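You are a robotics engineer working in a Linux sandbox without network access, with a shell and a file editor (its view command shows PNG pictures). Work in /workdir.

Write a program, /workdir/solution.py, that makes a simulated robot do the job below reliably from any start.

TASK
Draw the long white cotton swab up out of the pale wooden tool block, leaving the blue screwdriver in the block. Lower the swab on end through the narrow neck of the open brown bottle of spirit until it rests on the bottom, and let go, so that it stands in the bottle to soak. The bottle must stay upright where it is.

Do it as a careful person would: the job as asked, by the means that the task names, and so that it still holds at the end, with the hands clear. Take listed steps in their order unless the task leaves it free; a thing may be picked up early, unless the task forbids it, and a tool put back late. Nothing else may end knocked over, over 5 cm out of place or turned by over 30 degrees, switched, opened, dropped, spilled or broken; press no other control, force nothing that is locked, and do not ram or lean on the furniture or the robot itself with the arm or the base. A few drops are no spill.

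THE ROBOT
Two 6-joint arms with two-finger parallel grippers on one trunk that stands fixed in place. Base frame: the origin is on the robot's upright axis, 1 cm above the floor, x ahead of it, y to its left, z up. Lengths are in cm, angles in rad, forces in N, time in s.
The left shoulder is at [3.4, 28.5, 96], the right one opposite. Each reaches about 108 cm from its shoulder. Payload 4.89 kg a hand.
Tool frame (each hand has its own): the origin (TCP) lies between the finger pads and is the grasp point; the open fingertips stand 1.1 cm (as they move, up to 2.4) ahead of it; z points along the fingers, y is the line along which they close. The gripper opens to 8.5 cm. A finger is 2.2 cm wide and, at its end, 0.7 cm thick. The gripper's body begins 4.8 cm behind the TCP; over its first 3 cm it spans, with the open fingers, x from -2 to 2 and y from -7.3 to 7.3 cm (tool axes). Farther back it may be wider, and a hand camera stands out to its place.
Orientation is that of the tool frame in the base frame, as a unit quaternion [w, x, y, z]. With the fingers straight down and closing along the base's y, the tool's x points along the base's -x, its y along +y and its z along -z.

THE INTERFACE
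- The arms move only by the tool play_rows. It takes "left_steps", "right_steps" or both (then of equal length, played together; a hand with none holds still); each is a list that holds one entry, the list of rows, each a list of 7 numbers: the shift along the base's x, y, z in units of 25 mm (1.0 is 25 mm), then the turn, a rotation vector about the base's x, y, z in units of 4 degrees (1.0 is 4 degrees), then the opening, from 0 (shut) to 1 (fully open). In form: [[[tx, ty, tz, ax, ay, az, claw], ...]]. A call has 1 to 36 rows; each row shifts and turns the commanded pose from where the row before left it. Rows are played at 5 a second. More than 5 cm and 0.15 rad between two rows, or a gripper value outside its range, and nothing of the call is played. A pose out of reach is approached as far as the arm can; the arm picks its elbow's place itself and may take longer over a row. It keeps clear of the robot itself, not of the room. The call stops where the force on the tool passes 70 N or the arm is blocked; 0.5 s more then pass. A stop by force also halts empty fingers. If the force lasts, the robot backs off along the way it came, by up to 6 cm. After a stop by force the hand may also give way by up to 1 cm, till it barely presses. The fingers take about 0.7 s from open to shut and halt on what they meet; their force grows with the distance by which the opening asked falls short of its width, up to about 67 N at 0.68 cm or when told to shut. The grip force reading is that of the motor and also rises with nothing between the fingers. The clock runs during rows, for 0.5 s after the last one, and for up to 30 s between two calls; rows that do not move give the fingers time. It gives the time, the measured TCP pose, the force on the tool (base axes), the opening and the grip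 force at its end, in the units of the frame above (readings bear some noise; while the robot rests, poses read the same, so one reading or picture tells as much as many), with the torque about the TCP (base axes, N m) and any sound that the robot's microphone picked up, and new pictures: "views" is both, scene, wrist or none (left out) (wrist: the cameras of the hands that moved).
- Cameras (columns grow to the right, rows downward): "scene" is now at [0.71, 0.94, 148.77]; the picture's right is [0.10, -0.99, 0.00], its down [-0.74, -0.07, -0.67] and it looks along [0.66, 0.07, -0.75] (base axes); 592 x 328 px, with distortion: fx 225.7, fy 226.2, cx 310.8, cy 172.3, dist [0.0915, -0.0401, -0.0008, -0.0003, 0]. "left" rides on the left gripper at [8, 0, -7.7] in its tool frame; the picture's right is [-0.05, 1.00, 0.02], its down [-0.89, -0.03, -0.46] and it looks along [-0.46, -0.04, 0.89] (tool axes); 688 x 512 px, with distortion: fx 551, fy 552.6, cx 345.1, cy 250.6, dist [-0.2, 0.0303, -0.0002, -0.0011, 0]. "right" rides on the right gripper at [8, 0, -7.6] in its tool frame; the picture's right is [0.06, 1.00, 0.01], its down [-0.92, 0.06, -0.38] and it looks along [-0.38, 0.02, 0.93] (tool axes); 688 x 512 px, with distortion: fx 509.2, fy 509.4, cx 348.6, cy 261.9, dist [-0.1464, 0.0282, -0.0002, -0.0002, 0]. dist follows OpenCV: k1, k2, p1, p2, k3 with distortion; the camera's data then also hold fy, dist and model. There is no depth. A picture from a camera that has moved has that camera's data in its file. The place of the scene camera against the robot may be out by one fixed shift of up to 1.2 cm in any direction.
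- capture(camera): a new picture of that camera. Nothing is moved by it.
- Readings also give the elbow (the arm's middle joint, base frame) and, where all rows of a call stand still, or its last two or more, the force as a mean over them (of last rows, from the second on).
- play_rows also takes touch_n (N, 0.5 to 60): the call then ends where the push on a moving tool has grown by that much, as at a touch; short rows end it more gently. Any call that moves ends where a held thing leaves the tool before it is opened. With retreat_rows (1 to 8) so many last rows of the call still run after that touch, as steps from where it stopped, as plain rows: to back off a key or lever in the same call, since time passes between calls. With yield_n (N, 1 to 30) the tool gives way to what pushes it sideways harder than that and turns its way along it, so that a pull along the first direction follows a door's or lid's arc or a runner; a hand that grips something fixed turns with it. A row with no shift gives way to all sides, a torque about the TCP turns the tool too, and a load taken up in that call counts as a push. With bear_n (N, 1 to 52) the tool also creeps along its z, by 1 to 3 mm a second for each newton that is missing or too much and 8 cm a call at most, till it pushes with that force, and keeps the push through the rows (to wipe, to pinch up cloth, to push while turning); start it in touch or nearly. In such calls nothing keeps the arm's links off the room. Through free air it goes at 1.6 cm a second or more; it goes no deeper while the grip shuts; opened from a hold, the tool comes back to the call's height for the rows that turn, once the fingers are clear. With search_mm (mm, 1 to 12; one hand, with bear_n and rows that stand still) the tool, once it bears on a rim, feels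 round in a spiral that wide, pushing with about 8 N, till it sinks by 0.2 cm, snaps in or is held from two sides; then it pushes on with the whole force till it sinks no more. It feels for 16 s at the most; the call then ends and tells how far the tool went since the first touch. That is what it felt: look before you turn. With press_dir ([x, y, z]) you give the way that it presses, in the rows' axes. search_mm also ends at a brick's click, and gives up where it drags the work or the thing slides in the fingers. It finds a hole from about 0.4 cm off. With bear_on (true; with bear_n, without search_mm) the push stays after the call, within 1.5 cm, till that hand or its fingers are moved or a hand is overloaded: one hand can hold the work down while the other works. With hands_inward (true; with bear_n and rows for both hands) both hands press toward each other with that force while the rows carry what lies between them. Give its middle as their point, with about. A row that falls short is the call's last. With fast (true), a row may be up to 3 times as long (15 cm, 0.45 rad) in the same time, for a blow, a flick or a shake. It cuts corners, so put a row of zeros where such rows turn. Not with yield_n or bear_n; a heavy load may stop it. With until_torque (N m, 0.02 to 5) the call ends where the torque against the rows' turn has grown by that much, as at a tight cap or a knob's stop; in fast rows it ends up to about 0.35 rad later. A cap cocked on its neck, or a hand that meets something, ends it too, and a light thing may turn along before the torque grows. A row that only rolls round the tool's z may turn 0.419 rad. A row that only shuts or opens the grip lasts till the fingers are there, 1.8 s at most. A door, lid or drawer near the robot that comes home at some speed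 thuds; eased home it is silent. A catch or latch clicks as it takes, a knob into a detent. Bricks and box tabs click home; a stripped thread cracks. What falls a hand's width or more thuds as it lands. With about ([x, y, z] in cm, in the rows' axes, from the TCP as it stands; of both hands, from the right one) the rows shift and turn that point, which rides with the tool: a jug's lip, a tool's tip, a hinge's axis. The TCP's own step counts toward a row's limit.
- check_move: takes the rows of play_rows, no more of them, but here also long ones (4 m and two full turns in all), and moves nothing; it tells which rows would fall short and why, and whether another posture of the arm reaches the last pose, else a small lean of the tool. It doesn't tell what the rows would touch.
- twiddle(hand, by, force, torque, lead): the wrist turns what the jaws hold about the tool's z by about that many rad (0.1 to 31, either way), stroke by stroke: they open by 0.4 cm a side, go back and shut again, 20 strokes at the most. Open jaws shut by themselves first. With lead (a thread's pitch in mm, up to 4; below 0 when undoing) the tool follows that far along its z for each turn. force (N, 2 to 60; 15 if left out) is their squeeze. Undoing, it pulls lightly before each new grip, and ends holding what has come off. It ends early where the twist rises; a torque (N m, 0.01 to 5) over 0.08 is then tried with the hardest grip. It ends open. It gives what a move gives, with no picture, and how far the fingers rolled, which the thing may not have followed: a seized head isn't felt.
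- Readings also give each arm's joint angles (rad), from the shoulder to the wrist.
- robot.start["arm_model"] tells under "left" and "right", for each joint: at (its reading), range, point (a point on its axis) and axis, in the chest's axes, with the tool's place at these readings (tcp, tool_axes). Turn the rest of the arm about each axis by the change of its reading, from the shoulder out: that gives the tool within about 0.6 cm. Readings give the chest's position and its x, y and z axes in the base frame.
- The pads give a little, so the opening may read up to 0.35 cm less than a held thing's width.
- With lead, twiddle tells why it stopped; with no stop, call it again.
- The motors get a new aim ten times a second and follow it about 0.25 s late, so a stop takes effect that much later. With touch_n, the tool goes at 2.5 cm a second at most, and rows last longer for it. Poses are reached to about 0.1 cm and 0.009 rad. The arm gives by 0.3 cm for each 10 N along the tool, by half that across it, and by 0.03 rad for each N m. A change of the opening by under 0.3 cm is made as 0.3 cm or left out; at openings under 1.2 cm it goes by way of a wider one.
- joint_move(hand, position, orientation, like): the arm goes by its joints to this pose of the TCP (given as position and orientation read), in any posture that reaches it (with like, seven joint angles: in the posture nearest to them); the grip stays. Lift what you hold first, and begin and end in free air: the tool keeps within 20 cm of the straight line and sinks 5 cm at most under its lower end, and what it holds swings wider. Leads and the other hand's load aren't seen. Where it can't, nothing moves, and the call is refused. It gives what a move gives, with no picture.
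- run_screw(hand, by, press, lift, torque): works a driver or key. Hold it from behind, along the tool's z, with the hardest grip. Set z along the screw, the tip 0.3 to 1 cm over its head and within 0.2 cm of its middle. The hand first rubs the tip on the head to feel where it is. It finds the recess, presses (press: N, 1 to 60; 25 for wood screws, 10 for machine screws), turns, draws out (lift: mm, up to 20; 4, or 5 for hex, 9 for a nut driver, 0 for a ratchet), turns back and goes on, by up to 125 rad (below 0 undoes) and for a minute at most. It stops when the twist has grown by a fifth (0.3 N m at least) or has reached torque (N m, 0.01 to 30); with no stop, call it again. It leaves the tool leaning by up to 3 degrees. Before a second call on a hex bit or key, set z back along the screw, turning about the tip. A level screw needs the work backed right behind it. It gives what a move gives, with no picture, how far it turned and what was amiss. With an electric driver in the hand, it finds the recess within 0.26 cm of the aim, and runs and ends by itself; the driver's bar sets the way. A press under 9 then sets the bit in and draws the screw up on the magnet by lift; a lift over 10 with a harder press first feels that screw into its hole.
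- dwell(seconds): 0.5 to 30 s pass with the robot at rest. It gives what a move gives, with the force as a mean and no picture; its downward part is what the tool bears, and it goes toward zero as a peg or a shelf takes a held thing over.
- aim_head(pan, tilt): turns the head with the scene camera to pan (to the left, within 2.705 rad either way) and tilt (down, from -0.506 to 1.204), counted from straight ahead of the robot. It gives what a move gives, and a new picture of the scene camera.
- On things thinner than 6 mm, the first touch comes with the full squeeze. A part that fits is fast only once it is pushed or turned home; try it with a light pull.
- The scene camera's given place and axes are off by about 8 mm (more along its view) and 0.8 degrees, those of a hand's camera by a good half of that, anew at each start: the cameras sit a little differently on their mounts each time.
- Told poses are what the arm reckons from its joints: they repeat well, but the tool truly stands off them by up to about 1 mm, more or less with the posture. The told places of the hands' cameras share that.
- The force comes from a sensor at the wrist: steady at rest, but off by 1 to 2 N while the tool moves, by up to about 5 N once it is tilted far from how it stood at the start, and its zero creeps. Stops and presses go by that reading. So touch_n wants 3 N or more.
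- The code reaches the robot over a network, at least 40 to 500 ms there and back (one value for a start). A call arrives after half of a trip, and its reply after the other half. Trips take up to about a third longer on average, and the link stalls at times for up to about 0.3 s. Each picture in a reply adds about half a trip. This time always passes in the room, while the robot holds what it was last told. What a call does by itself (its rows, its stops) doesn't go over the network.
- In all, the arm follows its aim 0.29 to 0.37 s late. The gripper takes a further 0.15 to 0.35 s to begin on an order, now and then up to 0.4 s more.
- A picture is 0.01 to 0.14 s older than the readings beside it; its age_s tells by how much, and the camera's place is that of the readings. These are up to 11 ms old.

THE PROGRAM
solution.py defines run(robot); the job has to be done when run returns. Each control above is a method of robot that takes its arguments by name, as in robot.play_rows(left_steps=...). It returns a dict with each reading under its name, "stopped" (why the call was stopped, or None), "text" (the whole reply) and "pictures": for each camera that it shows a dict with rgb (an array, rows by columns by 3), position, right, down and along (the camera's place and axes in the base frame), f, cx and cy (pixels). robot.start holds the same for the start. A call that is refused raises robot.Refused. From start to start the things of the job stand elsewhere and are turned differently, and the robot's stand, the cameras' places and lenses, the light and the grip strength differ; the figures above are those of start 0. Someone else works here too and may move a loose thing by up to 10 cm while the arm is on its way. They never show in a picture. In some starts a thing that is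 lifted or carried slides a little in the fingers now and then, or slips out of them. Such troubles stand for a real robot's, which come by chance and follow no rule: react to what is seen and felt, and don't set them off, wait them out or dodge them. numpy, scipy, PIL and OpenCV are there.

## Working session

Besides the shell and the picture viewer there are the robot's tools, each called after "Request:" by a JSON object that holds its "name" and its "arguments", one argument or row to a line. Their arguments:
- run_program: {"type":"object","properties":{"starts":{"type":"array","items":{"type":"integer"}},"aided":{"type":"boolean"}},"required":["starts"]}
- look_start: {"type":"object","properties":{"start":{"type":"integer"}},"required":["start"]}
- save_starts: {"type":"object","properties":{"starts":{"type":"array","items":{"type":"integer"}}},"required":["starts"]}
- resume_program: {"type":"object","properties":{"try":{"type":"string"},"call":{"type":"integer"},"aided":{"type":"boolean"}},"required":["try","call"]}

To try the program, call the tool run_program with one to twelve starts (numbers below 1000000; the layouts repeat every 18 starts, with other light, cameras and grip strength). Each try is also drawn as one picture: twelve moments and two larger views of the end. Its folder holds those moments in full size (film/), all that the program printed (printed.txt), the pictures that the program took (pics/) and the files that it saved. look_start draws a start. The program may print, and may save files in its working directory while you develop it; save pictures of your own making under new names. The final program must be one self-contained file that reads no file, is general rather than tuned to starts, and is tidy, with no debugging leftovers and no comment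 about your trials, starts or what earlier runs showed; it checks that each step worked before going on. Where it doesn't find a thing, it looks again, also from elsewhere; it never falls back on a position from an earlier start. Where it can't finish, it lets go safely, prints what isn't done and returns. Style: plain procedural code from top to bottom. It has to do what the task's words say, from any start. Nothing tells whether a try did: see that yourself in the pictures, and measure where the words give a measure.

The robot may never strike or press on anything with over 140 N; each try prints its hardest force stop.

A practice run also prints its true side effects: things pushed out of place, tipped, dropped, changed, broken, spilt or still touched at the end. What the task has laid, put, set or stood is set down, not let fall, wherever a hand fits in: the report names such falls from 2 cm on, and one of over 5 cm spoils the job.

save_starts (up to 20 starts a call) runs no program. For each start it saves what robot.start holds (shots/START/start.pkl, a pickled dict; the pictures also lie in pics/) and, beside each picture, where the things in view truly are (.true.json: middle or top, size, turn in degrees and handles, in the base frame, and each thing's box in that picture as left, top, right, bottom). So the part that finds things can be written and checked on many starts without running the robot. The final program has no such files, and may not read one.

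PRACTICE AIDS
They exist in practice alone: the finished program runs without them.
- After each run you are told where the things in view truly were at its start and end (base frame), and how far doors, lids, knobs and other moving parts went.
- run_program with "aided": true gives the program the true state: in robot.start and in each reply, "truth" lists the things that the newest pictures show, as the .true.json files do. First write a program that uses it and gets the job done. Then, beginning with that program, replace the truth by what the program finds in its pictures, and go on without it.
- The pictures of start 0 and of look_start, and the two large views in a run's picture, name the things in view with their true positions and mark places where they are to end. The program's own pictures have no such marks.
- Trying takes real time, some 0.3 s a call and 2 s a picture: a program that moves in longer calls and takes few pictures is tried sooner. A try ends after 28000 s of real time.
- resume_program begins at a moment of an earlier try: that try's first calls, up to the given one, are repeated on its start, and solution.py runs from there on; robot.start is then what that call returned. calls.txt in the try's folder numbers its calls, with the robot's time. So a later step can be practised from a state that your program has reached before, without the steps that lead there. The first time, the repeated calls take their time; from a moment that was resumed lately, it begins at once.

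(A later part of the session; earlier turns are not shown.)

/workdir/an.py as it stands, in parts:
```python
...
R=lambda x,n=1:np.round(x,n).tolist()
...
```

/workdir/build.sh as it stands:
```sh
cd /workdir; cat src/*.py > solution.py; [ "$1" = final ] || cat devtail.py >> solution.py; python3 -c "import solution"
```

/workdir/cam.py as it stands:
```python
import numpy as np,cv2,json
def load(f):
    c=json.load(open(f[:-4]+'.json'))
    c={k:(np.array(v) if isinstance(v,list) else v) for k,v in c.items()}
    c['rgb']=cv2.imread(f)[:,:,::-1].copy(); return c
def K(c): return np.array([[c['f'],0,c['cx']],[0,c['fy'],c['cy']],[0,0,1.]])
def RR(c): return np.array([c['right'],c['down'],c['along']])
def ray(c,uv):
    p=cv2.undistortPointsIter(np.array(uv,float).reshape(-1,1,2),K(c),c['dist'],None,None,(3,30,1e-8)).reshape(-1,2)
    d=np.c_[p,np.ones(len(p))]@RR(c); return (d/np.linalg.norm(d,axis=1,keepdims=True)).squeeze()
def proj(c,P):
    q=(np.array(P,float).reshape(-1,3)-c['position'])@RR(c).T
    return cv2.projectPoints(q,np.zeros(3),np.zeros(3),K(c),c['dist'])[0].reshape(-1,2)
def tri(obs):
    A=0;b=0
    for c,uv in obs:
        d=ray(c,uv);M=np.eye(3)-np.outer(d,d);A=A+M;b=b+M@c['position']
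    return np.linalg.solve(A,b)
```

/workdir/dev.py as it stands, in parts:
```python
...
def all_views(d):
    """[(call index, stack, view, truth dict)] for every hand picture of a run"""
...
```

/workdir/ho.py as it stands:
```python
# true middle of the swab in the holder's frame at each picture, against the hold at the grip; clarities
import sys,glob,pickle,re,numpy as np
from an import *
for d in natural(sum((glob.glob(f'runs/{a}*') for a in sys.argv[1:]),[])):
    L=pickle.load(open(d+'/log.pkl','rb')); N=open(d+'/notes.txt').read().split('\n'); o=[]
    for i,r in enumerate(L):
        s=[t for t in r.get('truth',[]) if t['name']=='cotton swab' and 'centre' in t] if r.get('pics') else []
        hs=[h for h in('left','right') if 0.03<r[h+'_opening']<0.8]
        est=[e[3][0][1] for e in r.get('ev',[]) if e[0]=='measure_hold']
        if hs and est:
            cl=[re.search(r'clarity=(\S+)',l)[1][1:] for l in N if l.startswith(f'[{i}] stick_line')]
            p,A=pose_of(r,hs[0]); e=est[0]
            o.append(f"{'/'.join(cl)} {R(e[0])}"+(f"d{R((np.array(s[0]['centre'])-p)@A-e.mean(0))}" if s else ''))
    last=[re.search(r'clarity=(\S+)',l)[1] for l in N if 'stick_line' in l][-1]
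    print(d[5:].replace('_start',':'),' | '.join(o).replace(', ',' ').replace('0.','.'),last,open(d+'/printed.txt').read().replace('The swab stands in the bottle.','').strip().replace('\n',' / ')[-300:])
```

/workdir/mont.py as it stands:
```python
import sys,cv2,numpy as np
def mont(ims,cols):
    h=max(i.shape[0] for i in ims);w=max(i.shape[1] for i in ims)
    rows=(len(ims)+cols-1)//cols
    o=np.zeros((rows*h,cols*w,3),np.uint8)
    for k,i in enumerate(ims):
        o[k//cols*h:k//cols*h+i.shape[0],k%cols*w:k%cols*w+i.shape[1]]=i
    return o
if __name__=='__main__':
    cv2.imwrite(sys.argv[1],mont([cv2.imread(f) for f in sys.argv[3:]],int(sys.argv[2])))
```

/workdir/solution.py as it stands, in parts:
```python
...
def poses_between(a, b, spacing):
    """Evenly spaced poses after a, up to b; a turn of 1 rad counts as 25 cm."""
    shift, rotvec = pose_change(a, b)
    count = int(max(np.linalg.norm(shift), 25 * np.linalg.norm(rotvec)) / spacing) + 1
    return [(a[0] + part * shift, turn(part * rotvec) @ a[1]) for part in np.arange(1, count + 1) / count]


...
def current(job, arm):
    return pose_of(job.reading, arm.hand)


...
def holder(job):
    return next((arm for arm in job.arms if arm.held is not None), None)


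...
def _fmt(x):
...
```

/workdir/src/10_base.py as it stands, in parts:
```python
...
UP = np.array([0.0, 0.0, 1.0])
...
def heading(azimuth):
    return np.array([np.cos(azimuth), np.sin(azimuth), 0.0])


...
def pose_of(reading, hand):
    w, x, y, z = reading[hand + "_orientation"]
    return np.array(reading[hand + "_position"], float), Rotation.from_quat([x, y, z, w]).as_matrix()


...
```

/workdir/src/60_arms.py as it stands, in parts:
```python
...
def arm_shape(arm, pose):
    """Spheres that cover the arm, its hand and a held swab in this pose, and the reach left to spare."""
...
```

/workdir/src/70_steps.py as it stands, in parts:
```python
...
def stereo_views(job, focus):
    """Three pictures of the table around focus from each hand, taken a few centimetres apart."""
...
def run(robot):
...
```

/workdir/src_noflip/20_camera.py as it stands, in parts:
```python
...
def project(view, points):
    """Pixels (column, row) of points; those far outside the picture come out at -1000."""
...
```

Request:
{"name": "run_program", "arguments": {
  "starts": [130,131,132,133,134,135,136,137,138,139,140,141]
}}

```text
start 130: the program ran to its end; ended at 193 s after 63 calls; force stops 0; side effects: none; picture: runs/020_start130/film.png
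truly, at the start (base frame, cm): spirit bottle top [96.5, -21.8, 80.8], turned 4.0 degrees; book middle [74.6, -10.1, 91.0], turned -162.0 degrees; toothbrush middle [86.8, 17.0, 81.3], turned 5.0 degrees; yellow polishing cloth middle [68.5, 42.9, 80.4], its own corners [[53.9, 44.3, 80.5], [66.6, 28.7, 80.4], [82.3, 41.4, 80.5], [69.6, 57.0, 80.4]], 100% lying open
truly, at the end (base frame, cm): cotton swab middle [96.9, -22.1, 88.8], turned 30.0 degrees; spirit bottle top [96.5, -21.8, 80.8], turned 4.0 degrees
The swab stands in the bottle.

start 131: the program ran to its end; ended at 165 s after 57 calls; force stops 0; side effects: none; picture: runs/020_start131/film.png
truly, at the start (base frame, cm): spirit bottle top [92.5, -35.1, 74.0], turned -100.0 degrees; spirit bottle middle [92.5, -35.1, 79.7], turned -100.0 degrees; yellow polishing cloth middle [75.5, 35.5, 73.7], its own corners [[62.4, 37.0, 73.7], [73.6, 22.8, 73.7], [87.9, 34.0, 73.7], [76.7, 48.2, 73.7]], 100% lying open
truly, at the end (base frame, cm): cotton swab middle [93.0, -35.1, 81.3], turned 93.0 degrees; spirit bottle top [92.5, -35.1, 74.0], turned -100.0 degrees
truly, parts that move: black enamel lighter snuffer lid turns from 0 (shut) to 95 (open) degrees: -0 at the start, -0 to -0 on the way, -0 at the end
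The swab stands in the bottle.

start 132: the program ran to its end; ended at 169 s after 56 calls; force stops 0; side effects: none; picture: runs/020_start132/film.png
truly, at the start (base frame, cm): cotton swab middle [88.6, 22.6, 87.2], turned 126.0 degrees; spirit bottle top [84.7, 1.7, 79.2], turned 119.0 degrees; book middle [67.5, 20.1, 88.9], turned 156.0 degrees; felt polishing block middle [80.0, 55.4, 80.2], turned -31.0 degrees; toothbrush middle [83.7, 36.2, 79.7], turned 41.0 degrees; yellow polishing cloth middle [60.2, 56.5, 78.8], its own corners [[46.0, 55.1, 78.9], [61.1, 42.6, 78.8], [73.8, 57.7, 78.9], [58.6, 70.2, 78.9]], 100% lying open; filling cradle middle [90.3, 52.9, 80.3], turned -40.0 degrees; small screwdriver middle [96.2, 29.1, 85.6], turned -34.0 degrees; polish tin lid middle [85.0, 62.1, 80.5], turned -40.0 degrees; spirit bottle middle [84.7, 1.7, 85.4], turned 119.0 degrees; metal polish tin middle [85.0, 62.1, 79.7], turned -40.0 degrees; wooden tool block middle [92.2, 26.2, 80.9], turned -54.0 degrees; glass soaking dish middle [99.0, 47.9, 80.9], turned -44.0 degrees; ribbed steel lighter snuffer lid middle [90.7, 70.0, 86.5], turned to -0.0 degrees (shut 0.0, open 95.0); brass barley lighter snuffer lid middle [86.3, 73.9, 86.5], turned to -0.0 degrees (shut 0.0, open 95.0); black enamel lighter middle [95.1, 65.7, 83.6], turned -47.0 degrees
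truly, at the end (base frame, cm): cotton swab middle [84.3, 1.7, 87.0], turned -25.0 degrees; spirit bottle top [84.7, 1.7, 79.2], turned 119.0 degrees; book middle [67.5, 20.1, 88.9], turned 156.0 degrees
truly, parts that move: ribbed steel lighter snuffer lid turns from 0 (shut) to 95 (open) degrees: -0 at the start, -0 to -0 on the way, -0 at the end; brass barley lighter snuffer lid turns from 0 (shut) to 95 (open) degrees: -0 at the start, -0 to -0 on the way, -0 at the end
The swab stands in the bottle.

start 133: the program ran to its end; ended at 165 s after 57 calls; force stops 0; side effects: none; picture: runs/020_start133/film.png
truly, at the start (base frame, cm): spirit bottle top [76.4, -1.5, 79.8], turned -115.0 degrees; pen pot middle [70.2, 21.4, 84.5], turned -177.0 degrees; book middle [92.4, -15.9, 91.9], turned -45.0 degrees; yellow polishing cloth middle [66.4, 42.3, 79.4], its own corners [[52.1, 43.0, 79.5], [65.3, 28.3, 79.4], [80.1, 41.5, 79.5], [66.9, 56.2, 79.4]], 100% lying open; spirit bottle middle [76.4, -1.5, 86.0], turned -115.0 degrees; toothbrush middle [83.9, 15.7, 80.2], turned 42.0 degrees; felt polishing block middle [86.7, 37.9, 80.6], turned -71.0 degrees; spirit bottle cap middle [100.1, -37.1, 80.2], turned -82.0 degrees
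truly, at the end (base frame, cm): cotton swab middle [76.0, -1.2, 87.7], turned -23.0 degrees; spirit bottle top [76.4, -1.5, 79.8], turned -115.0 degrees; pen pot middle [70.2, 21.4, 84.5], turned -177.0 degrees
The swab stands in the bottle.

start 134: the program ran to its end; ended at 188 s after 60 calls; force stops 0; side effects: none; picture: runs/020_start134/film.png
truly, at the start (base frame, cm): cotton swab middle [70.5, -54.5, 88.0], turned 111.0 degrees; spirit bottle top [65.8, -94.0, 80.0], turned 132.0 degrees; book middle [53.4, -60.3, 89.9], turned -4.0 degrees; yellow polishing cloth middle [76.5, -7.8, 79.7], its own corners [[65.6, 1.6, 79.7], [67.0, -18.1, 79.7], [86.8, -16.7, 79.7], [85.3, 2.9, 79.7]], 100% lying open; small screwdriver middle [79.6, -50.0, 86.5], turned -48.0 degrees; wooden tool block middle [74.9, -51.9, 81.7], turned -68.0 degrees; spirit bottle cap middle [54.0, -91.9, 80.4], turned -122.0 degrees; spirit bottle middle [65.8, -94.0, 86.2], turned 132.0 degrees
truly, at the end (base frame, cm): cotton swab middle [65.5, -93.6, 87.9], turned -19.0 degrees; spirit bottle top [65.8, -94.0, 80.0], turned 132.0 degrees; book middle [53.4, -60.3, 89.9], turned -4.0 degrees
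truly, parts that move: chrome diamond lighter snuffer lid turns from 0 (shut) to 95 (open) degrees: -0 at the start, -0 to -0 on the way, -0 at the end; chrome diamond lighter roller turns from 0 (shut) to 360 (open) degrees: 0 at the start, 0 to 0 on the way, 0 at the end
The swab stands in the bottle.

start 135: the program ran to its end; ended at 167 s after 57 calls; force stops 0; side effects: none; picture: runs/020_start135/film.png
truly, at the start (base frame, cm): cotton swab middle [87.2, 7.3, 79.9], turned 126.0 degrees; spirit bottle top [82.8, -17.8, 72.6], turned -105.0 degrees; book middle [73.1, -2.0, 82.7], turned 35.0 degrees; spirit bottle middle [82.8, -17.8, 78.3], turned -105.0 degrees; yellow polishing cloth middle [66.7, 43.1, 72.3], its own corners [[53.6, 43.4, 72.3], [66.0, 30.3, 72.3], [79.2, 42.7, 72.3], [66.8, 55.8, 72.3]], 100% lying open
truly, at the end (base frame, cm): cotton swab middle [83.2, -17.6, 79.8], turned 83.0 degrees; spirit bottle top [82.8, -17.8, 72.6], turned -105.0 degrees
The swab stands in the bottle.

start 136: the program ran to its end; ended at 161 s after 57 calls; force stops 0; side effects: none; picture: runs/020_start136/film.png
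truly, at the start (base frame, cm): cotton swab middle [85.8, 14.1, 77.4], turned 123.0 degrees; spirit bottle top [91.9, -12.4, 70.4], turned -105.0 degrees; book middle [67.6, 16.6, 80.0], turned -171.0 degrees; yellow polishing cloth middle [62.5, 46.3, 70.1], its own corners [[50.0, 45.4, 70.1], [62.9, 34.0, 70.1], [74.4, 46.9, 70.1], [61.5, 58.3, 70.1]], 100% lying open; toothbrush middle [82.4, 29.2, 70.8], turned 78.0 degrees; felt polishing block middle [79.5, 44.9, 71.2], turned -79.0 degrees; wooden tool block middle [89.1, 17.2, 71.8], turned -57.0 degrees; small screwdriver middle [92.8, 19.6, 76.0], turned -37.0 degrees; spirit bottle middle [91.9, -12.4, 75.8], turned -105.0 degrees; filling cradle middle [88.8, 42.3, 71.2], turned -42.0 degrees; polish tin lid middle [80.1, 54.3, 71.5], turned -93.0 degrees; metal polish tin middle [80.1, 54.3, 70.8], turned -93.0 degrees
truly, at the end (base frame, cm): cotton swab middle [91.8, -12.4, 77.2], turned 142.0 degrees; spirit bottle top [91.9, -12.4, 70.4], turned -105.0 degrees; book middle [67.6, 16.6, 80.0], turned -171.0 degrees
truly, parts that move: chrome diamond lighter snuffer lid turns from 0 (shut) to 95 (open) degrees: -0 at the start, -0 to -0 on the way, -0 at the end; black enamel lighter snuffer lid turns from 0 (shut) to 95 (open) degrees: -0 at the start, -0 to -0 on the way, -0 at the end
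The swab stands in the bottle.

start 137: the program ran to its end; ended at 173 s after 59 calls; force stops 0; side effects: none; picture: runs/020_start137/film.png
truly, at the start (base frame, cm): cotton swab middle [84.1, 9.8, 77.6], turned 130.0 degrees; spirit bottle top [72.7, -12.0, 70.4], turned -57.0 degrees; spirit bottle middle [72.7, -12.0, 76.0], turned -57.0 degrees; yellow polishing cloth middle [64.7, 43.8, 70.1], its own corners [[51.9, 44.4, 70.2], [63.7, 31.4, 70.1], [76.8, 43.1, 70.2], [65.1, 56.1, 70.2]], 100% lying open; toothbrush middle [85.5, 23.7, 70.8], turned 10.0 degrees; small screwdriver middle [90.5, 16.2, 76.2], turned -30.0 degrees; wooden tool block middle [87.1, 13.3, 71.9], turned -50.0 degrees; felt polishing block middle [81.7, 41.2, 71.3], turned -50.0 degrees
truly, at the end (base frame, cm): cotton swab middle [72.3, -12.0, 77.5], turned -11.0 degrees; spirit bottle top [72.7, -12.0, 70.4], turned -57.0 degrees; magnifying glass middle [91.3, 49.6, 120.9], turned -36.0 degrees
The swab stands in the bottle.

start 138: the program ran to its end; ended at 165 s after 57 calls; force stops 0; side effects: none; picture: runs/020_start138/film.png
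truly, at the start (base frame, cm): cotton swab middle [87.3, 1.5, 85.8], turned 147.0 degrees; book middle [74.4, -10.1, 87.5], turned 112.0 degrees; spirit bottle cap middle [93.9, -38.9, 78.4], turned -38.0 degrees; spirit bottle middle [93.4, -14.1, 84.0], turned -38.0 degrees; yellow polishing cloth middle [65.3, 41.6, 77.6], its own corners [[51.4, 43.0, 77.7], [63.5, 28.0, 77.7], [78.5, 40.1, 77.7], [66.5, 55.0, 77.7]], 100% lying open
truly, at the end (base frame, cm): cotton swab middle [93.3, -14.6, 85.7], turned 77.0 degrees; spirit bottle top [93.4, -14.1, 78.0], turned -38.0 degrees
truly, parts that move: chrome diamond lighter snuffer lid turns from 0 (shut) to 95 (open) degrees: -0 at the start, -0 to -0 on the way, -0 at the end; chrome diamond lighter roller turns from 0 (shut) to 360 (open) degrees: 0 at the start, 0 to 0 on the way, 0 at the end
The swab stands in the bottle.

start 139: the program ran to its end; ended at 166 s after 56 calls; force stops 0; side effects: none; picture: runs/020_start139/film.png
truly, at the start (base frame, cm): cotton swab middle [90.0, 7.9, 80.3], turned 121.0 degrees; spirit bottle top [84.9, -5.8, 73.0], turned -145.0 degrees; book middle [74.5, 16.1, 83.3], turned 105.0 degrees; yellow polishing cloth middle [70.4, 43.7, 72.6], its own corners [[57.3, 44.1, 72.7], [69.5, 30.8, 72.7], [82.9, 43.1, 72.7], [70.7, 56.3, 72.7]], 100% lying open; felt polishing block middle [87.5, 40.9, 73.9], turned -75.0 degrees; filling cradle middle [94.1, 33.3, 73.9], turned -3.0 degrees; spirit bottle middle [84.9, -5.8, 78.7], turned -145.0 degrees; polish tin lid middle [91.0, 49.0, 74.3], turned -26.0 degrees; toothbrush middle [95.2, 19.7, 73.3], turned 28.0 degrees; metal polish tin middle [91.0, 49.0, 73.5], turned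 -26.0 degrees; small screwdriver middle [97.5, 13.3, 78.9], turned -39.0 degrees; wooden tool block middle [93.5, 10.9, 74.5], turned -59.0 degrees
truly, at the end (base frame, cm): cotton swab middle [85.2, -6.1, 80.2], turned 118.0 degrees; spirit bottle top [84.9, -5.8, 73.0], turned -145.0 degrees; book middle [74.5, 16.1, 83.3], turned 105.0 degrees
truly, parts that move: black enamel lighter snuffer lid turns from 0 (shut) to 95 (open) degrees: -0 at the start, -0 to -0 on the way, -0 at the end
The swab stands in the bottle.

start 140: the program ran to its end; ended at 190 s after 57 calls; force stops 0; side effects: none; picture: runs/020_start140/film.png
truly, at the start (base frame, cm): cotton swab middle [88.0, 6.6, 90.6], turned 128.0 degrees; spirit bottle top [85.3, -29.1, 82.4], turned 114.0 degrees; toothbrush middle [87.0, 18.8, 82.8], turned 13.0 degrees; spirit bottle middle [85.3, -29.1, 88.7], turned 114.0 degrees
truly, at the end (base frame, cm): cotton swab middle [85.6, -28.7, 90.4], turned 97.0 degrees; spirit bottle top [85.3, -29.1, 82.4], turned 114.0 degrees
The swab stands in the bottle.

start 141: the program ran to its end; ended at 158 s after 56 calls; force stops 0; side effects: none; picture: runs/020_start141/film.png
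truly, at the start (base frame, cm): cotton swab middle [85.8, 2.4, 78.4], turned 119.0 degrees; spirit bottle top [75.8, -17.5, 71.2], turned 94.0 degrees; spirit bottle middle [75.8, -17.5, 76.8], turned 94.0 degrees; pen pot middle [80.1, 21.4, 75.6], turned 33.0 degrees; yellow polishing cloth middle [66.8, 37.9, 70.9], its own corners [[54.0, 39.2, 70.9], [65.2, 25.4, 70.9], [79.1, 36.6, 70.9], [67.9, 50.4, 70.9]], 100% lying open; book middle [97.4, -18.7, 81.8], turned 36.0 degrees; spirit bottle cap middle [92.3, -34.0, 71.6], turned -20.0 degrees; toothbrush middle [85.0, 14.6, 71.6], turned 35.0 degrees; felt polishing block middle [83.4, 34.4, 72.1], turned 2.0 degrees
truly, at the end (base frame, cm): cotton swab middle [75.4, -17.8, 78.3], turned 110.0 degrees; spirit bottle top [75.8, -17.5, 71.2], turned 94.0 degrees; magnifying glass middle [94.1, 42.5, 122.3], turned -39.0 degrees
The swab stands in the bottle.
```

```bash
cd /workdir && python3 ho.py 020
```

```text
020:130 .81/.87 [-.7 .0 .9] | .73/.70 [-7.0 -.0 .3] | .83/.80 [-.8 -.0 1.0] | .76/.84 [-.8 .0 1.0] 0.96 
020:131 .89/.81 [-.8 -.0 .9] | .65/.65 [-6.5 .1 1.0] | .67/.99 [-.5 .0 .8] | .67/.98 [-.4 .0 .8] 0.78 
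020:132 .76/.58 [-.8 -.0 .9] | .59/.61 [-6.9 -.1 -.1] | .98/.61 [-.6 .0 .8] | .98/.62 [-.4 -.0 .8] 0.96 
020:133 .75/.75 [-.8 -.0 .9] | .28/.63 [-7.0 -.0 -.4] | .99/.88 [-.6 -.0 .8] | .99/.75 [-.6 .0 .8] 0.69 
020:134 .70/.85 [-.8 -.0 .7] | .62/.44 [-6.9 .0 1.0] | .49/.85 [-.8 -.0 .9] | .49/.69 [-.8 .0 .9] 0.38 
020:135 .91/.77 [-.6 -.0 1.0] | .47/.45 [-6.4 .1 1.0] | .95/.75 [-.5 -.0 .8] | .99/.88 [-.5 .0 .8] 1.00 
020:136 .77/.65 [-.8 -.1 1.0] | .90/.68 [-6.2 .0 1.0] | .53/.74 [-.7 .0 .9] | .42/.49 [-.5 .0 .8] 0.51 
020:137 .87/.63 [-.8 -.0 .9] | .64/.60 [-6.2 .0 1.1] | .97/.74 [-.7 .0 .9] | .97/.76 [-.7 -.1 .9] 0.61 
020:138 .85/.83 [-.3 -.0 .8] | .83/.69 [-6.8 .0 .3] | .83/.80 [-.6 .0 .8] | .95/.83 [-.7 -.0 .9] 0.99 
020:139 .88/.73 [-.7 -.0 1.0] | .53/.44 [-6.5 .1 1.0] | .99/.93 [-.6 .1 .8] | .98/.95 [-.5 .0 .8] 0.98 
020:140 .84/.91 [-.4 .0 .5] | .93/.52 [-7.2 -.0 1.1] | .61/.97 [-.7 .1 .9] | .81/.92 [-.6 .1 .9] 1.00 
020:141 .63/.85 [-.7 .0 1.0] | .77/.33 [-6.3 -.0 1.0] | .77/.95 [-.5 .0 .8] | .90/.88 [-.5 -.0 .8] 0.92 
```

```bash
cd /workdir && for d in runs/018_* runs/019_* runs/020_*; do echo -n "$d "; grep "measure_hold" $d/notes.txt | sed -n 2p | cut -d' ' -f5-10 | cut -d']' -f1-2 | tr '\n' ' '; python3 - $d <<'EOF'
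import sys,pickle
L=pickle.load(open(sys.argv[1]+'/log.pkl','rb'))
I=[i for i,r in enumerate(L) if r.get('in',[''])[-2:]==['pass_swab','close_on_swab']]
r=L[I[1]]; r0=L[I[0]]
print([ (r[h+'_opening'],r[h+'_grip_force'],[round(a-b,1) for a,b in zip(r[h+'_ft_force'],r0[h+'_ft_force'])]) for h in('left','right')])
EOF
done
```

```text
runs/018_start111 [[-7.1, 0.05, 0.42], [9.12, -0.12, 0.8 [(0.4, 17.3, [-0.6, 0.2, -0.3]), (0.19, 14.8, [0.3, -0.4, 0.2])]
runs/018_start36 [[-6.81, -0.0, 0.59], [8.8, -0.03, 0.93 [(0.19, 76.6, [0.1, 0.1, 1.0]), (0.43, 80.0, [0.0, -0.3, -0.2])]
runs/019_start106 [[-6.78, 0.01, 0.94], [8.66, -0.03, 0.51 [(0.44, 51.1, [0.4, -0.5, 1.0]), (0.21, 47.5, [-0.7, 0.8, -0.1])]
runs/019_start107 [[-6.03, 0.07, 0.82], [7.67, 0.0, 1.09 [(0.4, 70.9, [-1.2, 0.3, 0.5]), (0.16, 67.9, [1.8, -0.9, 0.1])]
runs/019_start110 [[-6.27, -0.07, 0.31], [8.06, -0.03, 0.84 [(0.33, 20.2, [0.2, -0.4, 0.5]), (0.15, 17.6, [-0.3, 0.6, 0.3])]
runs/019_start112 [[-7.2, -0.08, 0.93], [9.32, 0.0, 0.88 [(0.19, 45.1, [0.3, 0.0, 0.0]), (0.48, 48.2, [0.2, -0.2, 0.9])]
runs/019_start116 [[-6.94, 0.02, 0.3], [8.95, -0.1, 1.04 [(0.2, 80.4, [-2.4, -1.3, 0.2]), (0.44, 83.9, [2.7, 2.2, 1.9])]
runs/019_start117 [[-6.31, -0.02, 0.56], [8.01, 0.04, 0.75 [(0.15, 15.9, [0.0, 0.4, 0.2]), (0.42, 17.7, [-0.1, -0.1, -0.1])]
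runs/019_start120 [[-6.89, 0.04, 0.9], [8.66, 0.03, 0.88 [(0.22, 63.2, [-0.2, -0.1, 0.1]), (0.36, 65.3, [0.0, -0.1, 0.0])]
runs/019_start122 [[-7.18, -0.05, 0.42], [9.16, -0.02, 0.76 [(0.2, 30.5, [-0.1, -0.1, 0.9]), (0.48, 33.9, [-0.1, 0.3, -0.4])]
runs/019_start25 [[-7.02, 0.02, 0.81], [8.87, 0.04, 0.95 [(0.4, 47.6, [0.8, -1.5, 1.6]), (0.21, 44.8, [-0.8, 1.9, 0.2])]
runs/019_start33 [[-6.26, 0.02, 0.33], [8.08, 0.0, 0.61 [(0.21, 74.7, [0.3, 0.1, 0.0]), (0.32, 77.1, [0.0, 0.3, -0.4])]
runs/020_start130 [[-7.05, -0.0, 0.33], [8.99, -0.05, 0.69 [(0.2, 67.9, [0.4, 0.4, 0.1]), (0.48, 70.6, [-0.7, 0.0, -0.2])]
runs/020_start131 [[-6.49, 0.07, 0.99], [8.32, 0.08, 0.97 [(0.16, 68.4, [0.0, 0.1, 0.1]), (0.39, 71.5, [-0.2, 0.1, -0.3])]
runs/020_start132 [[-6.9, -0.06, -0.15], [8.96, 0.02, 0.81 [(0.47, 69.9, [0.4, 0.3, 0.6]), (0.21, 66.8, [0.4, 0.1, -0.2])]
runs/020_start133 [[-7.02, -0.04, -0.43], [9.09, 0.17, -0.18 [(0.44, 71.6, [0.1, 0.4, -0.1]), (0.21, 68.0, [0.3, 0.1, 0.0])]
runs/020_start134 [[-6.9, 0.0, 1.02], [8.96, -0.05, 0.99 [(0.19, 79.2, [-2.0, -1.1, 0.1]), (0.47, 83.2, [2.0, 0.9, 1.0])]
runs/020_start135 [[-6.38, 0.06, 1.02], [8.01, 0.0, 1.05 [(0.16, 64.3, [-0.6, -0.5, 0.1]), (0.4, 67.7, [0.6, 0.7, 0.0])]
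runs/020_start136 [[-6.18, 0.01, 1.05], [7.87, -0.05, 0.86 [(0.16, 13.4, [0.0, -0.5, 0.0]), (0.4, 16.5, [0.4, 0.1, 0.2])]
runs/020_start137 [[-6.24, 0.01, 1.06], [7.99, 0.09, 1.0 [(0.39, 57.0, [0.9, -1.6, 0.7]), (0.16, 53.6, [-1.6, 1.6, 0.0])]
runs/020_start138 [[-6.8, 0.0, 0.28], [8.66, -0.01, 0.82 [(0.19, 14.3, [-0.9, -0.4, 0.1]), (0.43, 17.5, [0.3, 0.9, 0.2])]
runs/020_start139 [[-6.48, 0.06, 1.01], [8.17, -0.03, 0.92 [(0.17, 52.3, [0.1, -0.7, 0.1]), (0.43, 55.7, [0.1, 0.5, -0.1])]
runs/020_start140 [[-7.17, -0.03, 1.07], [9.22, 0.01, 0.99 [(0.2, 73.5, [-1.1, -0.8, -0.1]), (0.44, 77.0, [1.1, 1.2, 0.9])]
runs/020_start141 [[-6.33, -0.03, 1.04], [7.95, -0.04, 1.09 [(0.15, 43.9, [-0.7, -1.3, 0.8]), (0.33, 46.1, [0.5, 0.9, 0.1])]
```

```bash
cd /workdir && cat > t17.py <<'EOF'
# draws the fitted hold into the pictures of a measure_hold call: run, which (0..)
from dev import *
ims=[]
for a in sys.argv[1:]:
    d,k=a.split(':'); d='runs/'+d
    L=pickle.load(open(d+'/log.pkl','rb'))
    i,e=[(i,e) for i,r in enumerate(L) for e in r.get('ev',[]) if e[0]=='measure_hold'][int(k)]
    h,held=e[3][0]; p,A=pose_of(L[i],h); ends=p+held@A.T
    for v in all_views(d):
        if v.i==i:
            im=cv2.imread(v.file); V=v.get()
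            for q in project(V,np.linspace(*ends,6)): cv2.circle(im,tuple(np.rint(q).astype(int).tolist()),7,(0,0,255),1)
            ims.append(im[::-1,::-1].copy())
cv2.imwrite('tmp/a.png',mont(ims,2))
EOF
python3 t17.py 020_start133:1 020_start141:1
```

```text
(no output)
```

View /workdir/tmp/a.png

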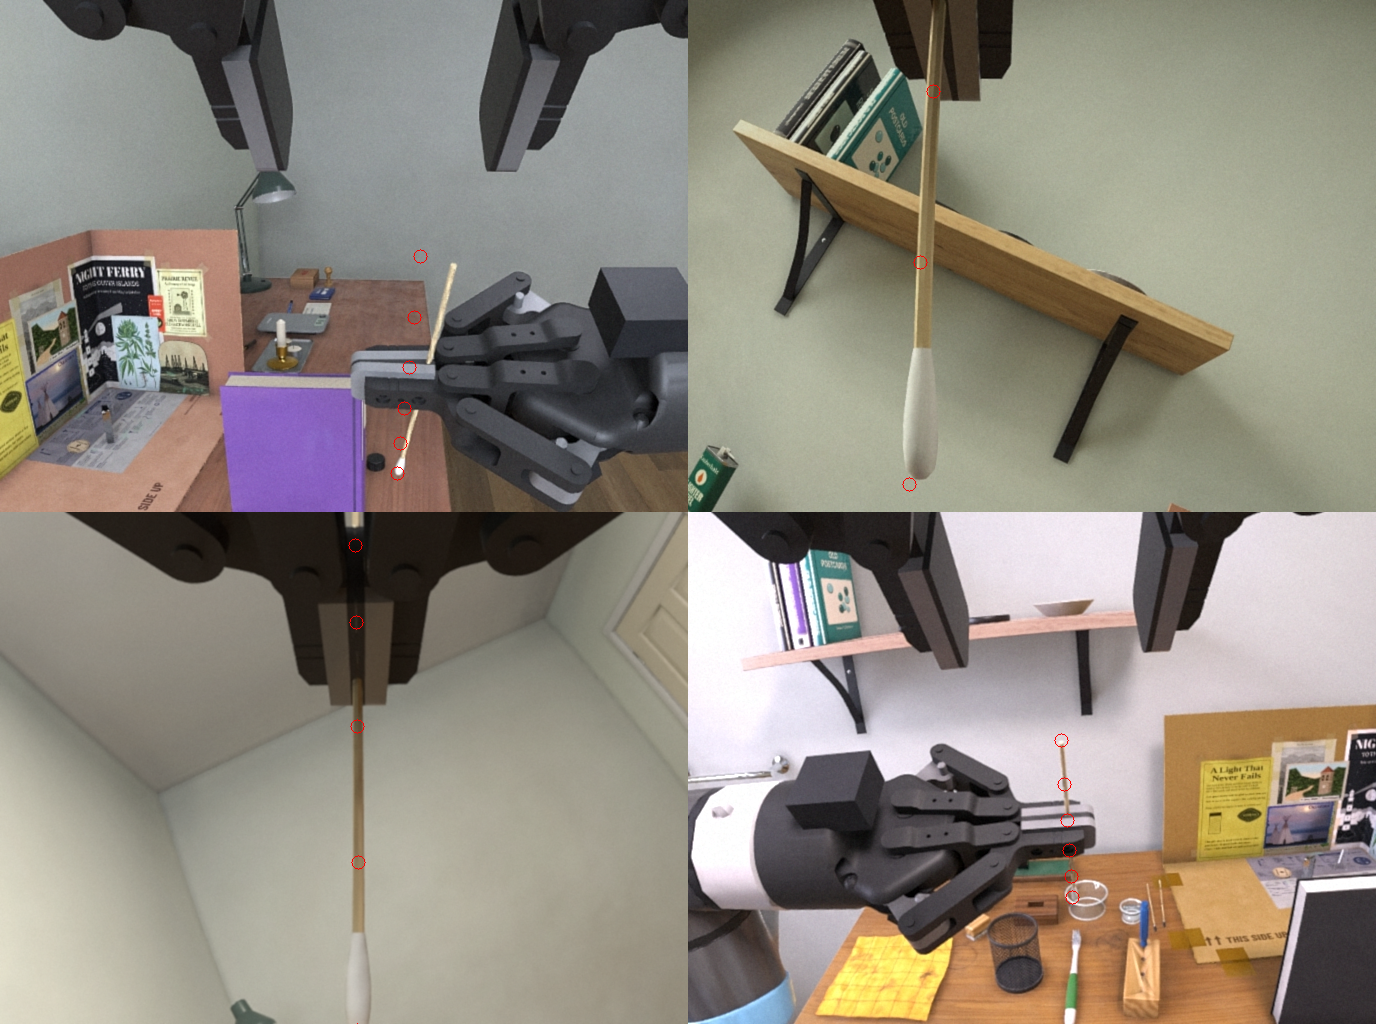

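```bash
cd /workdir && cat > hook_track.py <<'EOF'

_TRACK=[]
_play=play
def play(job,moves,step=3.0,**o):
    h=holder(job)
    if h is not None and len(moves)==1 and moves[0][0] is h and 'touch_n' not in o:
        for pose in poses_between(current(job,h),moves[0][1],14)[:-1]:
            _play(job,[(h,pose)],step); _track(job)
    r=_play(job,moves,step,**o); _track(job); return r
def _track(job):
    h=holder(job)
    if h is None: return
    r=job.robot._r.capture(camera=h.hand)
    s=[t for t in r.get('truth',[]) if t['name']=='cotton swab' and 'centre' in t]
    p,A=current(job,h)
    print(f"{job.reading['clock']:.0f}{h.hand[0]}",job.reading[h.hand+'_opening'],'g',_fmt(np.round(-A[2],1)),_fmt((np.array(s[0]['centre'])-p)@A) if s else None,_fmt(np.round(p)),file=open('track.txt','a'))
EOF
sh build.sh; cat hook_track.py >> solution.py
```

```text
(no output)
```

Request:
{"name": "run_program", "arguments": {
  "starts": [133,132,116],
  "aided": true
}}

```text
start 133: the program ran to its end; ended at 182 s after 104 calls; force stops 0; side effects: none; picture: runs/021_start133/film.png
truly, at the start (base frame, cm): spirit bottle top [76.4, -1.5, 79.8], turned -115.0 degrees; pen pot middle [70.2, 21.4, 84.5], turned -177.0 degrees; book middle [92.4, -15.9, 91.9], turned -45.0 degrees; yellow polishing cloth middle [66.4, 42.3, 79.4], its own corners [[52.1, 43.0, 79.5], [65.3, 28.3, 79.4], [80.1, 41.5, 79.5], [66.9, 56.2, 79.4]], 100% lying open; spirit bottle middle [76.4, -1.5, 86.0], turned -115.0 degrees; toothbrush middle [83.9, 15.7, 80.2], turned 42.0 degrees; felt polishing block middle [86.7, 37.9, 80.6], turned -71.0 degrees; spirit bottle cap middle [100.1, -37.1, 80.2], turned -82.0 degrees
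truly, at the end (base frame, cm): cotton swab middle [76.9, -1.2, 87.7], turned -19.0 degrees; spirit bottle top [76.4, -1.5, 79.8], turned -115.0 degrees; pen pot middle [70.2, 21.4, 84.5], turned -177.0 degrees
The swab stands in the bottle.

start 132: the program ran to its end; ended at 187 s after 103 calls; force stops 0; side effects: none; picture: runs/021_start132/film.png
truly, at the start (base frame, cm): cotton swab middle [88.6, 22.6, 87.2], turned 126.0 degrees; spirit bottle top [84.7, 1.7, 79.2], turned 119.0 degrees; book middle [67.5, 20.1, 88.9], turned 156.0 degrees; felt polishing block middle [80.0, 55.4, 80.2], turned -31.0 degrees; toothbrush middle [83.7, 36.2, 79.7], turned 41.0 degrees; yellow polishing cloth middle [60.2, 56.5, 78.8], its own corners [[46.0, 55.1, 78.9], [61.1, 42.6, 78.8], [73.8, 57.7, 78.9], [58.6, 70.2, 78.9]], 100% lying open; filling cradle middle [90.3, 52.9, 80.3], turned -40.0 degrees; small screwdriver middle [96.2, 29.1, 85.6], turned -34.0 degrees; polish tin lid middle [85.0, 62.1, 80.5], turned -40.0 degrees; spirit bottle middle [84.7, 1.7, 85.4], turned 119.0 degrees; metal polish tin middle [85.0, 62.1, 79.7], turned -40.0 degrees; wooden tool block middle [92.2, 26.2, 80.9], turned -54.0 degrees; glass soaking dish middle [99.0, 47.9, 80.9], turned -44.0 degrees; ribbed steel lighter snuffer lid middle [90.7, 70.0, 86.5], turned to -0.0 degrees (shut 0.0, open 95.0); brass barley lighter snuffer lid middle [86.3, 73.9, 86.5], turned to -0.0 degrees (shut 0.0, open 95.0); black enamel lighter middle [95.1, 65.7, 83.6], turned -47.0 degrees
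truly, at the end (base frame, cm): cotton swab middle [84.5, 1.8, 87.0], turned -25.0 degrees; spirit bottle top [84.7, 1.7, 79.2], turned 119.0 degrees; book middle [67.5, 20.1, 88.9], turned 156.0 degrees
truly, parts that move: ribbed steel lighter snuffer lid turns from 0 (shut) to 95 (open) degrees: -0 at the start, -0 to -0 on the way, -0 at the end; brass barley lighter snuffer lid turns from 0 (shut) to 95 (open) degrees: -0 at the start, -0 to -0 on the way, -0 at the end
The swab stands in the bottle.

start 116: the program ran to its end; ended at 159 s after 56 calls; force stops 0; side effects: swab on the floor; swab was dropped, not set down; picture: runs/021_start116/film.png
truly, at the start (base frame, cm): book middle [53.4, -60.3, 89.9], turned -4.0 degrees; wooden tool block middle [74.9, -51.9, 81.7], turned -68.0 degrees; small screwdriver middle [79.6, -50.0, 86.5], turned -48.0 degrees; yellow polishing cloth middle [76.5, -7.8, 79.7], its own corners [[65.6, 1.6, 79.7], [67.0, -18.1, 79.7], [86.8, -16.7, 79.7], [85.3, 2.9, 79.7]], 100% lying open
truly, at the end (base frame, cm): spirit bottle top [65.8, -94.0, 80.0], turned 132.0 degrees; book middle [53.4, -60.3, 89.9], turned -4.0 degrees
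Setback: the swab slipped out of the fingers.
Setback: the left hand was held up on its way.
Setback: the left hand was held up on its way.
Setback: the left hand was held up on its way.
Setback: the left hand was held up on its way.
Setback: the left hand was held up on its way.
Not done: the swab does not stand in the bottle.
```

```bash
cd /workdir && for n in 133 132 116; do echo $n; sed 's/, /,/g; s/\.0\b//g' runs/021_start$n/track.txt; done
```

```text
133
50l 0.4 g [0.7,0,0.7] [4.78,0.17,6.66] [88,3,96]
54l 0.44 g [0.7,0,0.7] [4.82,-0,6.55] [88,3,110]
57l 0.44 g [0.8,0,0.6] [4.86,0.07,6.56] [76,5,117]
60l 0.44 g [0.9,0,0.5] [5.27,0.01,6.29] [64,7,123]
63l 0.44 g [0.9,0,0.3] [5.27,-0,6.31] [53,9,130]
67l 0.44 g [0.9,0,0.3] [5.27,-0.02,6.3] [53,9,130]
73l 0.44 g [0.9,0,0.3] [5.27,-0,6.3] [53,9,130]
75l 0.44 g [0.9,0,0.3] [5.27,-0,6.3] [53,9,130]
77l 0.44 g [0.9,-0,0.3] [5.27,0.05,6.34] [59,3,127]
79l 0.44 g [0.9,-0,0.3] [5.28,0.05,6.36] [59,3,127]
81l 0.44 g [0.9,-0,0.3] [5.29,-0.03,6.29] [59,3,127]
84l 0.44 g [0.9,-0,0.3] [5.29,-0.02,6.29] [59,3,127]
92r 0.21 g [-0.8,-0.6,0] [1.05,-0.06,1.02] [62,-1,119]
94r 0.21 g [-0.8,-0.6,0] [1.08,-0.07,0.77] [57,-5,119]
97r 0.21 g [-0.5,-0.9,0] [1.11,-0.04,0.74] [57,-5,119]
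99r 0.21 g [-0.1,-1,0] [1.12,-0,0.74] [57,-5,119]
102r 0.21 g [0.3,-1,-0] [1.1,-0.09,0.72] [57,-5,119]
104r 0.21 g [0.7,-0.7,0] [1.13,-0.05,0.77] [58,-4,119]
107r 0.21 g [0.9,-0.4,0] [1.11,0.01,0.75] [60,-2,119]
110r 0.21 g [1,0,0] [1.1,0.05,0.74] [62,-1,119]
112r 0.21 g [0.9,0.4,0] [1.09,-0.02,0.74] [56,-7,120]
114r 0.21 g [0.9,0.4,0] [1.09,-0.01,0.73] [56,-7,120]
116r 0.21 g [0.9,0.4,0] [1.09,-0.02,0.73] [56,-7,120]
118r 0.21 g [0.9,0.4,-0] [1.15,0.02,0.76] [62,-0,120]
120r 0.21 g [0.9,0.4,-0] [1.16,0.01,0.77] [62,-0,120]
122r 0.21 g [0.9,0.4,-0] [1.15,0.02,0.77] [62,-0,120]
125r 0.21 g [0.9,0.4,-0] [1.16,0.02,0.76] [62,-0,120]
132l 0.25 g [0.8,-0,0.6] [2.87,-0.01,8.25] [59,3,126]
135l 0.25 g [0.6,0,0.8] [2.77,0.02,8.27] [66,2,119]
137l 0.25 g [0.4,-0,0.9] [2.83,0.03,8.27] [73,0,112]
140l 0.25 g [0.4,-0,0.9] [2.82,0.01,8.29] [73,0,112]
142l 0.25 g [0.4,-0,0.9] [2.82,0.01,8.29] [73,0,112]
144l 0.25 g [0.4,-0,0.9] [2.74,-0.02,8.29] [76,-1,112]
145l 0.25 g [0.4,-0,0.9] [2.72,-0.03,8.3] [76,-1,112]
147l 0.25 g [0.4,-0,0.9] [2.79,0.06,8.29] [76,-1,111]
155l 0.25 g [0.4,-0,0.9] [2.8,0.03,8.25] [76,-1,102]
156l 0.25 g [0.4,-0,0.9] [2.81,0.03,8.26] [76,-1,102]
162l 0.25 g [0.4,-0,0.9] [2.83,-0.01,8.29] [76,-1,98]
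166l 0.25 g [0.4,-0,0.9] [2.79,-0,8.23] [76,-1,96]
168l 0.25 g [0.4,-0,0.9] [2.78,0,8.24] [76,-1,96]
132
53l 0.47 g [0.5,0,0.9] [3.32,0.13,7.94] [87,24,96]
57l 0.47 g [0.5,0,0.9] [3.25,0.06,7.96] [87,24,110]
60l 0.47 g [0.6,-0,0.8] [3.34,0.06,7.93] [78,21,116]
63l 0.47 g [0.7,-0,0.7] [3.28,0.08,7.91] [70,18,121]
65l 0.47 g [0.8,-0,0.6] [3.31,0.1,7.98] [61,15,126]
68l 0.47 g [0.8,-0,0.5] [3.27,0.05,7.97] [53,12,132]
72l 0.47 g [0.8,-0,0.5] [3.27,0.02,7.96] [53,12,132]
78l 0.47 g [0.8,-0,0.5] [3.27,0.03,7.95] [53,12,132]
80l 0.47 g [0.8,-0,0.5] [3.27,0.04,7.95] [53,12,132]
82l 0.47 g [0.8,-0,0.5] [3.27,0.02,8] [58,7,127]
84l 0.47 g [0.8,-0,0.5] [3.28,0.02,8.03] [58,7,127]
86l 0.47 g [0.8,-0,0.5] [3.31,0.09,7.98] [58,7,127]
90l 0.47 g [0.8,-0,0.5] [3.31,-0.04,7.96] [58,7,127]
97r 0.21 g [-0.9,-0.4,-0] [0.79,-0.02,0.93] [62,3,119]
100r 0.21 g [-0.5,-0.8,-0] [0.75,-0.02,0.94] [62,3,119]
103r 0.21 g [-0,-1,-0] [0.76,-0.03,0.9] [62,3,119]
105r 0.21 g [0.5,-0.9,-0] [0.84,-0,0.74] [62,3,119]
108r 0.21 g [0.9,-0.5,-0] [0.8,-0.02,0.75] [62,3,119]
111r 0.21 g [1,0,-0] [0.79,-0.03,0.71] [62,3,119]
114r 0.21 g [0.9,0.4,0] [0.82,-0.02,0.77] [56,-3,120]
115r 0.21 g [0.9,0.4,0] [0.83,-0.02,0.76] [56,-3,120]
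117r 0.21 g [0.9,0.4,0] [0.83,-0.02,0.76] [56,-3,120]
119r 0.21 g [0.9,0.4,0] [0.82,0.03,0.73] [62,4,120]
121r 0.21 g [0.9,0.4,0] [0.83,0.03,0.74] [62,4,120]
124r 0.21 g [0.9,0.4,0] [0.86,-0.02,0.68] [62,4,120]
126r 0.21 g [0.9,0.4,0] [0.85,-0.02,0.68] [62,4,120]
134l 0.25 g [0.8,-0,0.6] [3.28,0.02,7.66] [59,7,126]
137l 0.25 g [0.7,0,0.7] [3.24,0.01,7.65] [70,5,119]
140l 0.25 g [0.5,0,0.9] [3.22,-0.05,7.59] [81,3,111]
143l 0.25 g [0.5,0,0.9] [3.22,-0.05,7.62] [81,3,112]
145l 0.25 g [0.5,0,0.9] [3.22,-0.05,7.62] [81,3,112]
147l 0.25 g [0.5,0,0.9] [3.24,-0,7.66] [84,2,111]
148l 0.25 g [0.5,0,0.9] [3.19,0,7.59] [84,2,111]
151l 0.25 g [0.5,0,0.9] [3.27,0.04,7.62] [84,2,110]
158l 0.25 g [0.5,-0,0.9] [3.21,0.03,7.65] [84,2,101]
160l 0.25 g [0.5,-0,0.9] [3.21,0.03,7.66] [84,2,101]
165l 0.25 g [0.5,-0,0.9] [3.11,0.06,7.65] [84,2,97]
171l 0.25 g [0.5,-0,0.9] [3.03,0.01,7.78] [84,2,95]
172l 0.25 g [0.5,-0,0.9] [3.02,-0.01,7.78] [84,2,95]
116
66r 0.48 g [0.3,0,0.9] [2.17,0.05,8.26] [70,-53,97]
70r 0.48 g [0.3,-0,0.9] [2.08,0.06,8.32] [70,-53,111]
73r 0.44 g [0.4,-0.1,0.9] [2.27,0.07,8.21] [65,-44,117]
75r 0.44 g [0.5,-0.1,0.8] [2.39,0.06,8.12] [60,-36,122]
78r 0.44 g [0.6,-0,0.8] [2.39,-0.03,8.04] [56,-27,128]
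```

```bash
cd /workdir && grep -n "STOP\|!!" runs/021_start116/notes.txt | cut -c1-330 | head; python3 - <<'EOF'
import pickle
L=pickle.load(open('/workdir/runs/021_start116/log.pkl','rb'))
for i,r in list(enumerate(L))[24:]:
    print(i,r['in'],r['left_position'],r['left_joint angles'],r['right_position'],bool(r['stopped']))
    if r['stopped']: print(r['text'][:600]); break
EOF
```

```text
33:[25] t=79.0 STOP [(8.53, [-0.2, 0.3, 0.7]), (0.0, [-0.9, -1.7, 0.8])] ['heard: thud, thud', 'stopped in row 4 (right hand): the held thing left the tool; the commanded pose is now the measured one']
34:[25] pass_swab !! the swab slipped out of the fingers
35:[26] t=82.9 STOP [(8.53, [-0.4, 0.1, 0.3]), (8.47, [-0.3, -0.1, -0.2])] ['heard: thud']
43:[31] survey !! the left hand was held up on its way
51:[37] survey !! the left hand was held up on its way
59:[43] survey !! the left hand was held up on its way
67:[49] survey !! the left hand was held up on its way
24 ['pass_swab'] [32.2, -2.77, 123.68] [0.784, -0.042, 0.0, 1.417, 1.525, 1.578, 0.003] [55.77, -26.84, 128.37] False
25 ['pass_swab'] [32.19, -2.77, 123.69] [0.784, -0.042, 0.0, 1.417, 1.524, 1.578, 0.003] [53.13, -21.61, 131.75] True
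clock: 79.0
left_position: [32.19, -2.77, 123.69]
left_orientation: [0.07, 0.378, 0.923, -0.026]
left_ft_force: [-0.2, 0.3, 0.7]
left_ft_torque: [-0.04, -0.01, -0.02]
left_opening: 8.53
left_grip_force: 0.1
left_joint angles: [0.784, -0.042, 0.0, 1.417, 1.524, 1.578, 0.003]
left_elbow: [4.19, 42.8, 138.49]
right_position: [53.13, -21.61, 131.75]
right_orientation: [0.372, -0.11, 0.92, 0.059]
right_ft_force: [-0.9, -1.7, 0.8]
right_ft_torque: [0.17, 0.0, 0.06]
right_opening: 0.0
right_grip_force: 69.2
right_joint angles: [0.075, -0.335, 0.0, 1.751, 2.176, 1.431, -0.106]
right_elbow: [-7.98, -42
```

```bash
cd /workdir && python3 - <<'EOF'
from dev import *
L=pickle.load(open('/workdir/runs/021_start116/log.pkl','rb'))
for i,r in list(enumerate(L))[26:34]:
    print(i,r['clock'],r['left_position'],r['left_orientation'],r['left_joint angles'],r['left_elbow'],r['right_position'],r['right_joint angles'],r['stopped'],r['left_ft_force'])
print(L[0]['arm_model']['left']['range'])
job,swab=pickle.load(open('jobs/116.pkl','rb'))
job.reading=dict(L[30]); G=run.__globals__
def play(job,moves,*a,**k):
    for arm,pose in moves:
        print(arm.hand,R(pose[0]),R(pose[1][:,2],2),arm_shape(arm,pose)[1])
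        q=Rotation.from_matrix(pose[1]).as_quat(); job.reading[arm.hand+'_position']=pose[0]; job.reading[arm.hand+'_orientation']=np.r_[q[3],q[:3]]
    return True
G.update(play=play,make_view=lambda *a:None)
ahead=heading(job.bearing)
try: stereo_views(job,96*ahead-26*np.cross(UP,ahead)+job.table*UP)
except AttributeError: pass
EOF
```

```text
26 82.9 [32.22, -2.78, 123.68] [0.07, 0.378, 0.923, -0.026] [0.784, -0.042, 0.0, 1.417, 1.525, 1.578, 0.003] [4.19, 42.8, 138.49] [34.37, -56.88, 123.37] [-0.965, -0.529, 0.0, 1.751, 1.349, 1.51, -0.421] None [-0.4, 0.1, 0.3]
27 85.8 [45.73, -25.58, 124.39] [0.138, 0.512, 0.844, -0.085] [0.843, 0.562, 0.0, 0.689, 1.567, 1.491, -0.236] [20.59, 24.6, 131.91] [34.37, -56.86, 123.38] [-0.965, -0.529, 0.0, 1.751, 1.349, 1.51, -0.419] None [-0.5, 0.0, 0.5]
28 87.6 [49.48, -24.05, 124.48] [0.138, 0.512, 0.844, -0.085] [0.789, 0.59, 0.0, 0.641, 1.543, 1.475, -0.288] [22.19, 24.68, 131.3] [32.19, -60.33, 123.19] [-1.105, -0.532, 0.0, 1.756, 1.346, 1.497, -0.559] None [-0.5, -0.5, 0.6]
29 89.6 [44.69, -23.09, 121.5] [0.142, 0.512, 0.843, -0.084] [0.831, 0.449, 0.0, 0.944, 1.714, 1.491, -0.248] [17.91, 27.9, 134.31] [31.61, -55.17, 121.1] [-1.026, -0.634, 0.0, 1.85, 1.34, 1.501, -0.482] None [-0.2, 0.0, 1.3]
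30 97.3 [44.7, -23.1, 121.49] [0.142, 0.512, 0.843, -0.084] [0.831, 0.45, 0.0, 0.942, 1.714, 1.491, -0.248] [17.91, 27.9, 134.31] [21.35, -69.78, 123.35] [-1.588, -0.538, 0.0, 1.752, 1.323, 1.471, -0.771] None [-0.2, -0.2, 1.0]
31 99.3 [36.27, -33.21, 123.89] [0.162, 0.581, 0.789, -0.12] [0.988, 0.581, 0.0, 0.712, 1.684, 1.459, -0.258] [18.19, 22.1, 131.49] [21.34, -69.79, 123.35] [-1.588, -0.539, 0.0, 1.752, 1.323, 1.471, -0.771] None [-0.7, 0.1, 0.8]
32 101.4 [45.76, -25.54, 124.17] [0.141, 0.511, 0.844, -0.084] [0.843, 0.555, 0.0, 0.71, 1.587, 1.492, -0.234] [20.43, 24.78, 132.11] [21.36, -69.77, 123.36] [-1.587, -0.539, 0.0, 1.752, 1.323, 1.471, -0.77] None [-0.8, -0.1, 0.8]
33 104.0 [45.74, -25.55, 124.17] [0.141, 0.511, 0.844, -0.084] [0.843, 0.555, 0.0, 0.71, 1.587, 1.494, -0.234] [20.43, 24.78, 132.11] [34.27, -56.93, 123.12] [-0.97, -0.536, 0.0, 1.763, 1.358, 1.508, -0.426] None [-0.6, -0.2, 0.7]
[[-2.96706, 2.96706], [-1.65806, 1.95477], [0.0, 0.0], [0.03491, 2.86234], [-1.15192, 4.76475], [-2.96706, 2.96706], [-3.05433, 3.05433]]
right [21.3, -69.8, 123.6] [0.1, -0.11, -0.99] 3.228628335409123
left [35.2, -34.4, 124.5] [0.11, -0.39, -0.91] 3.368024322974648
```

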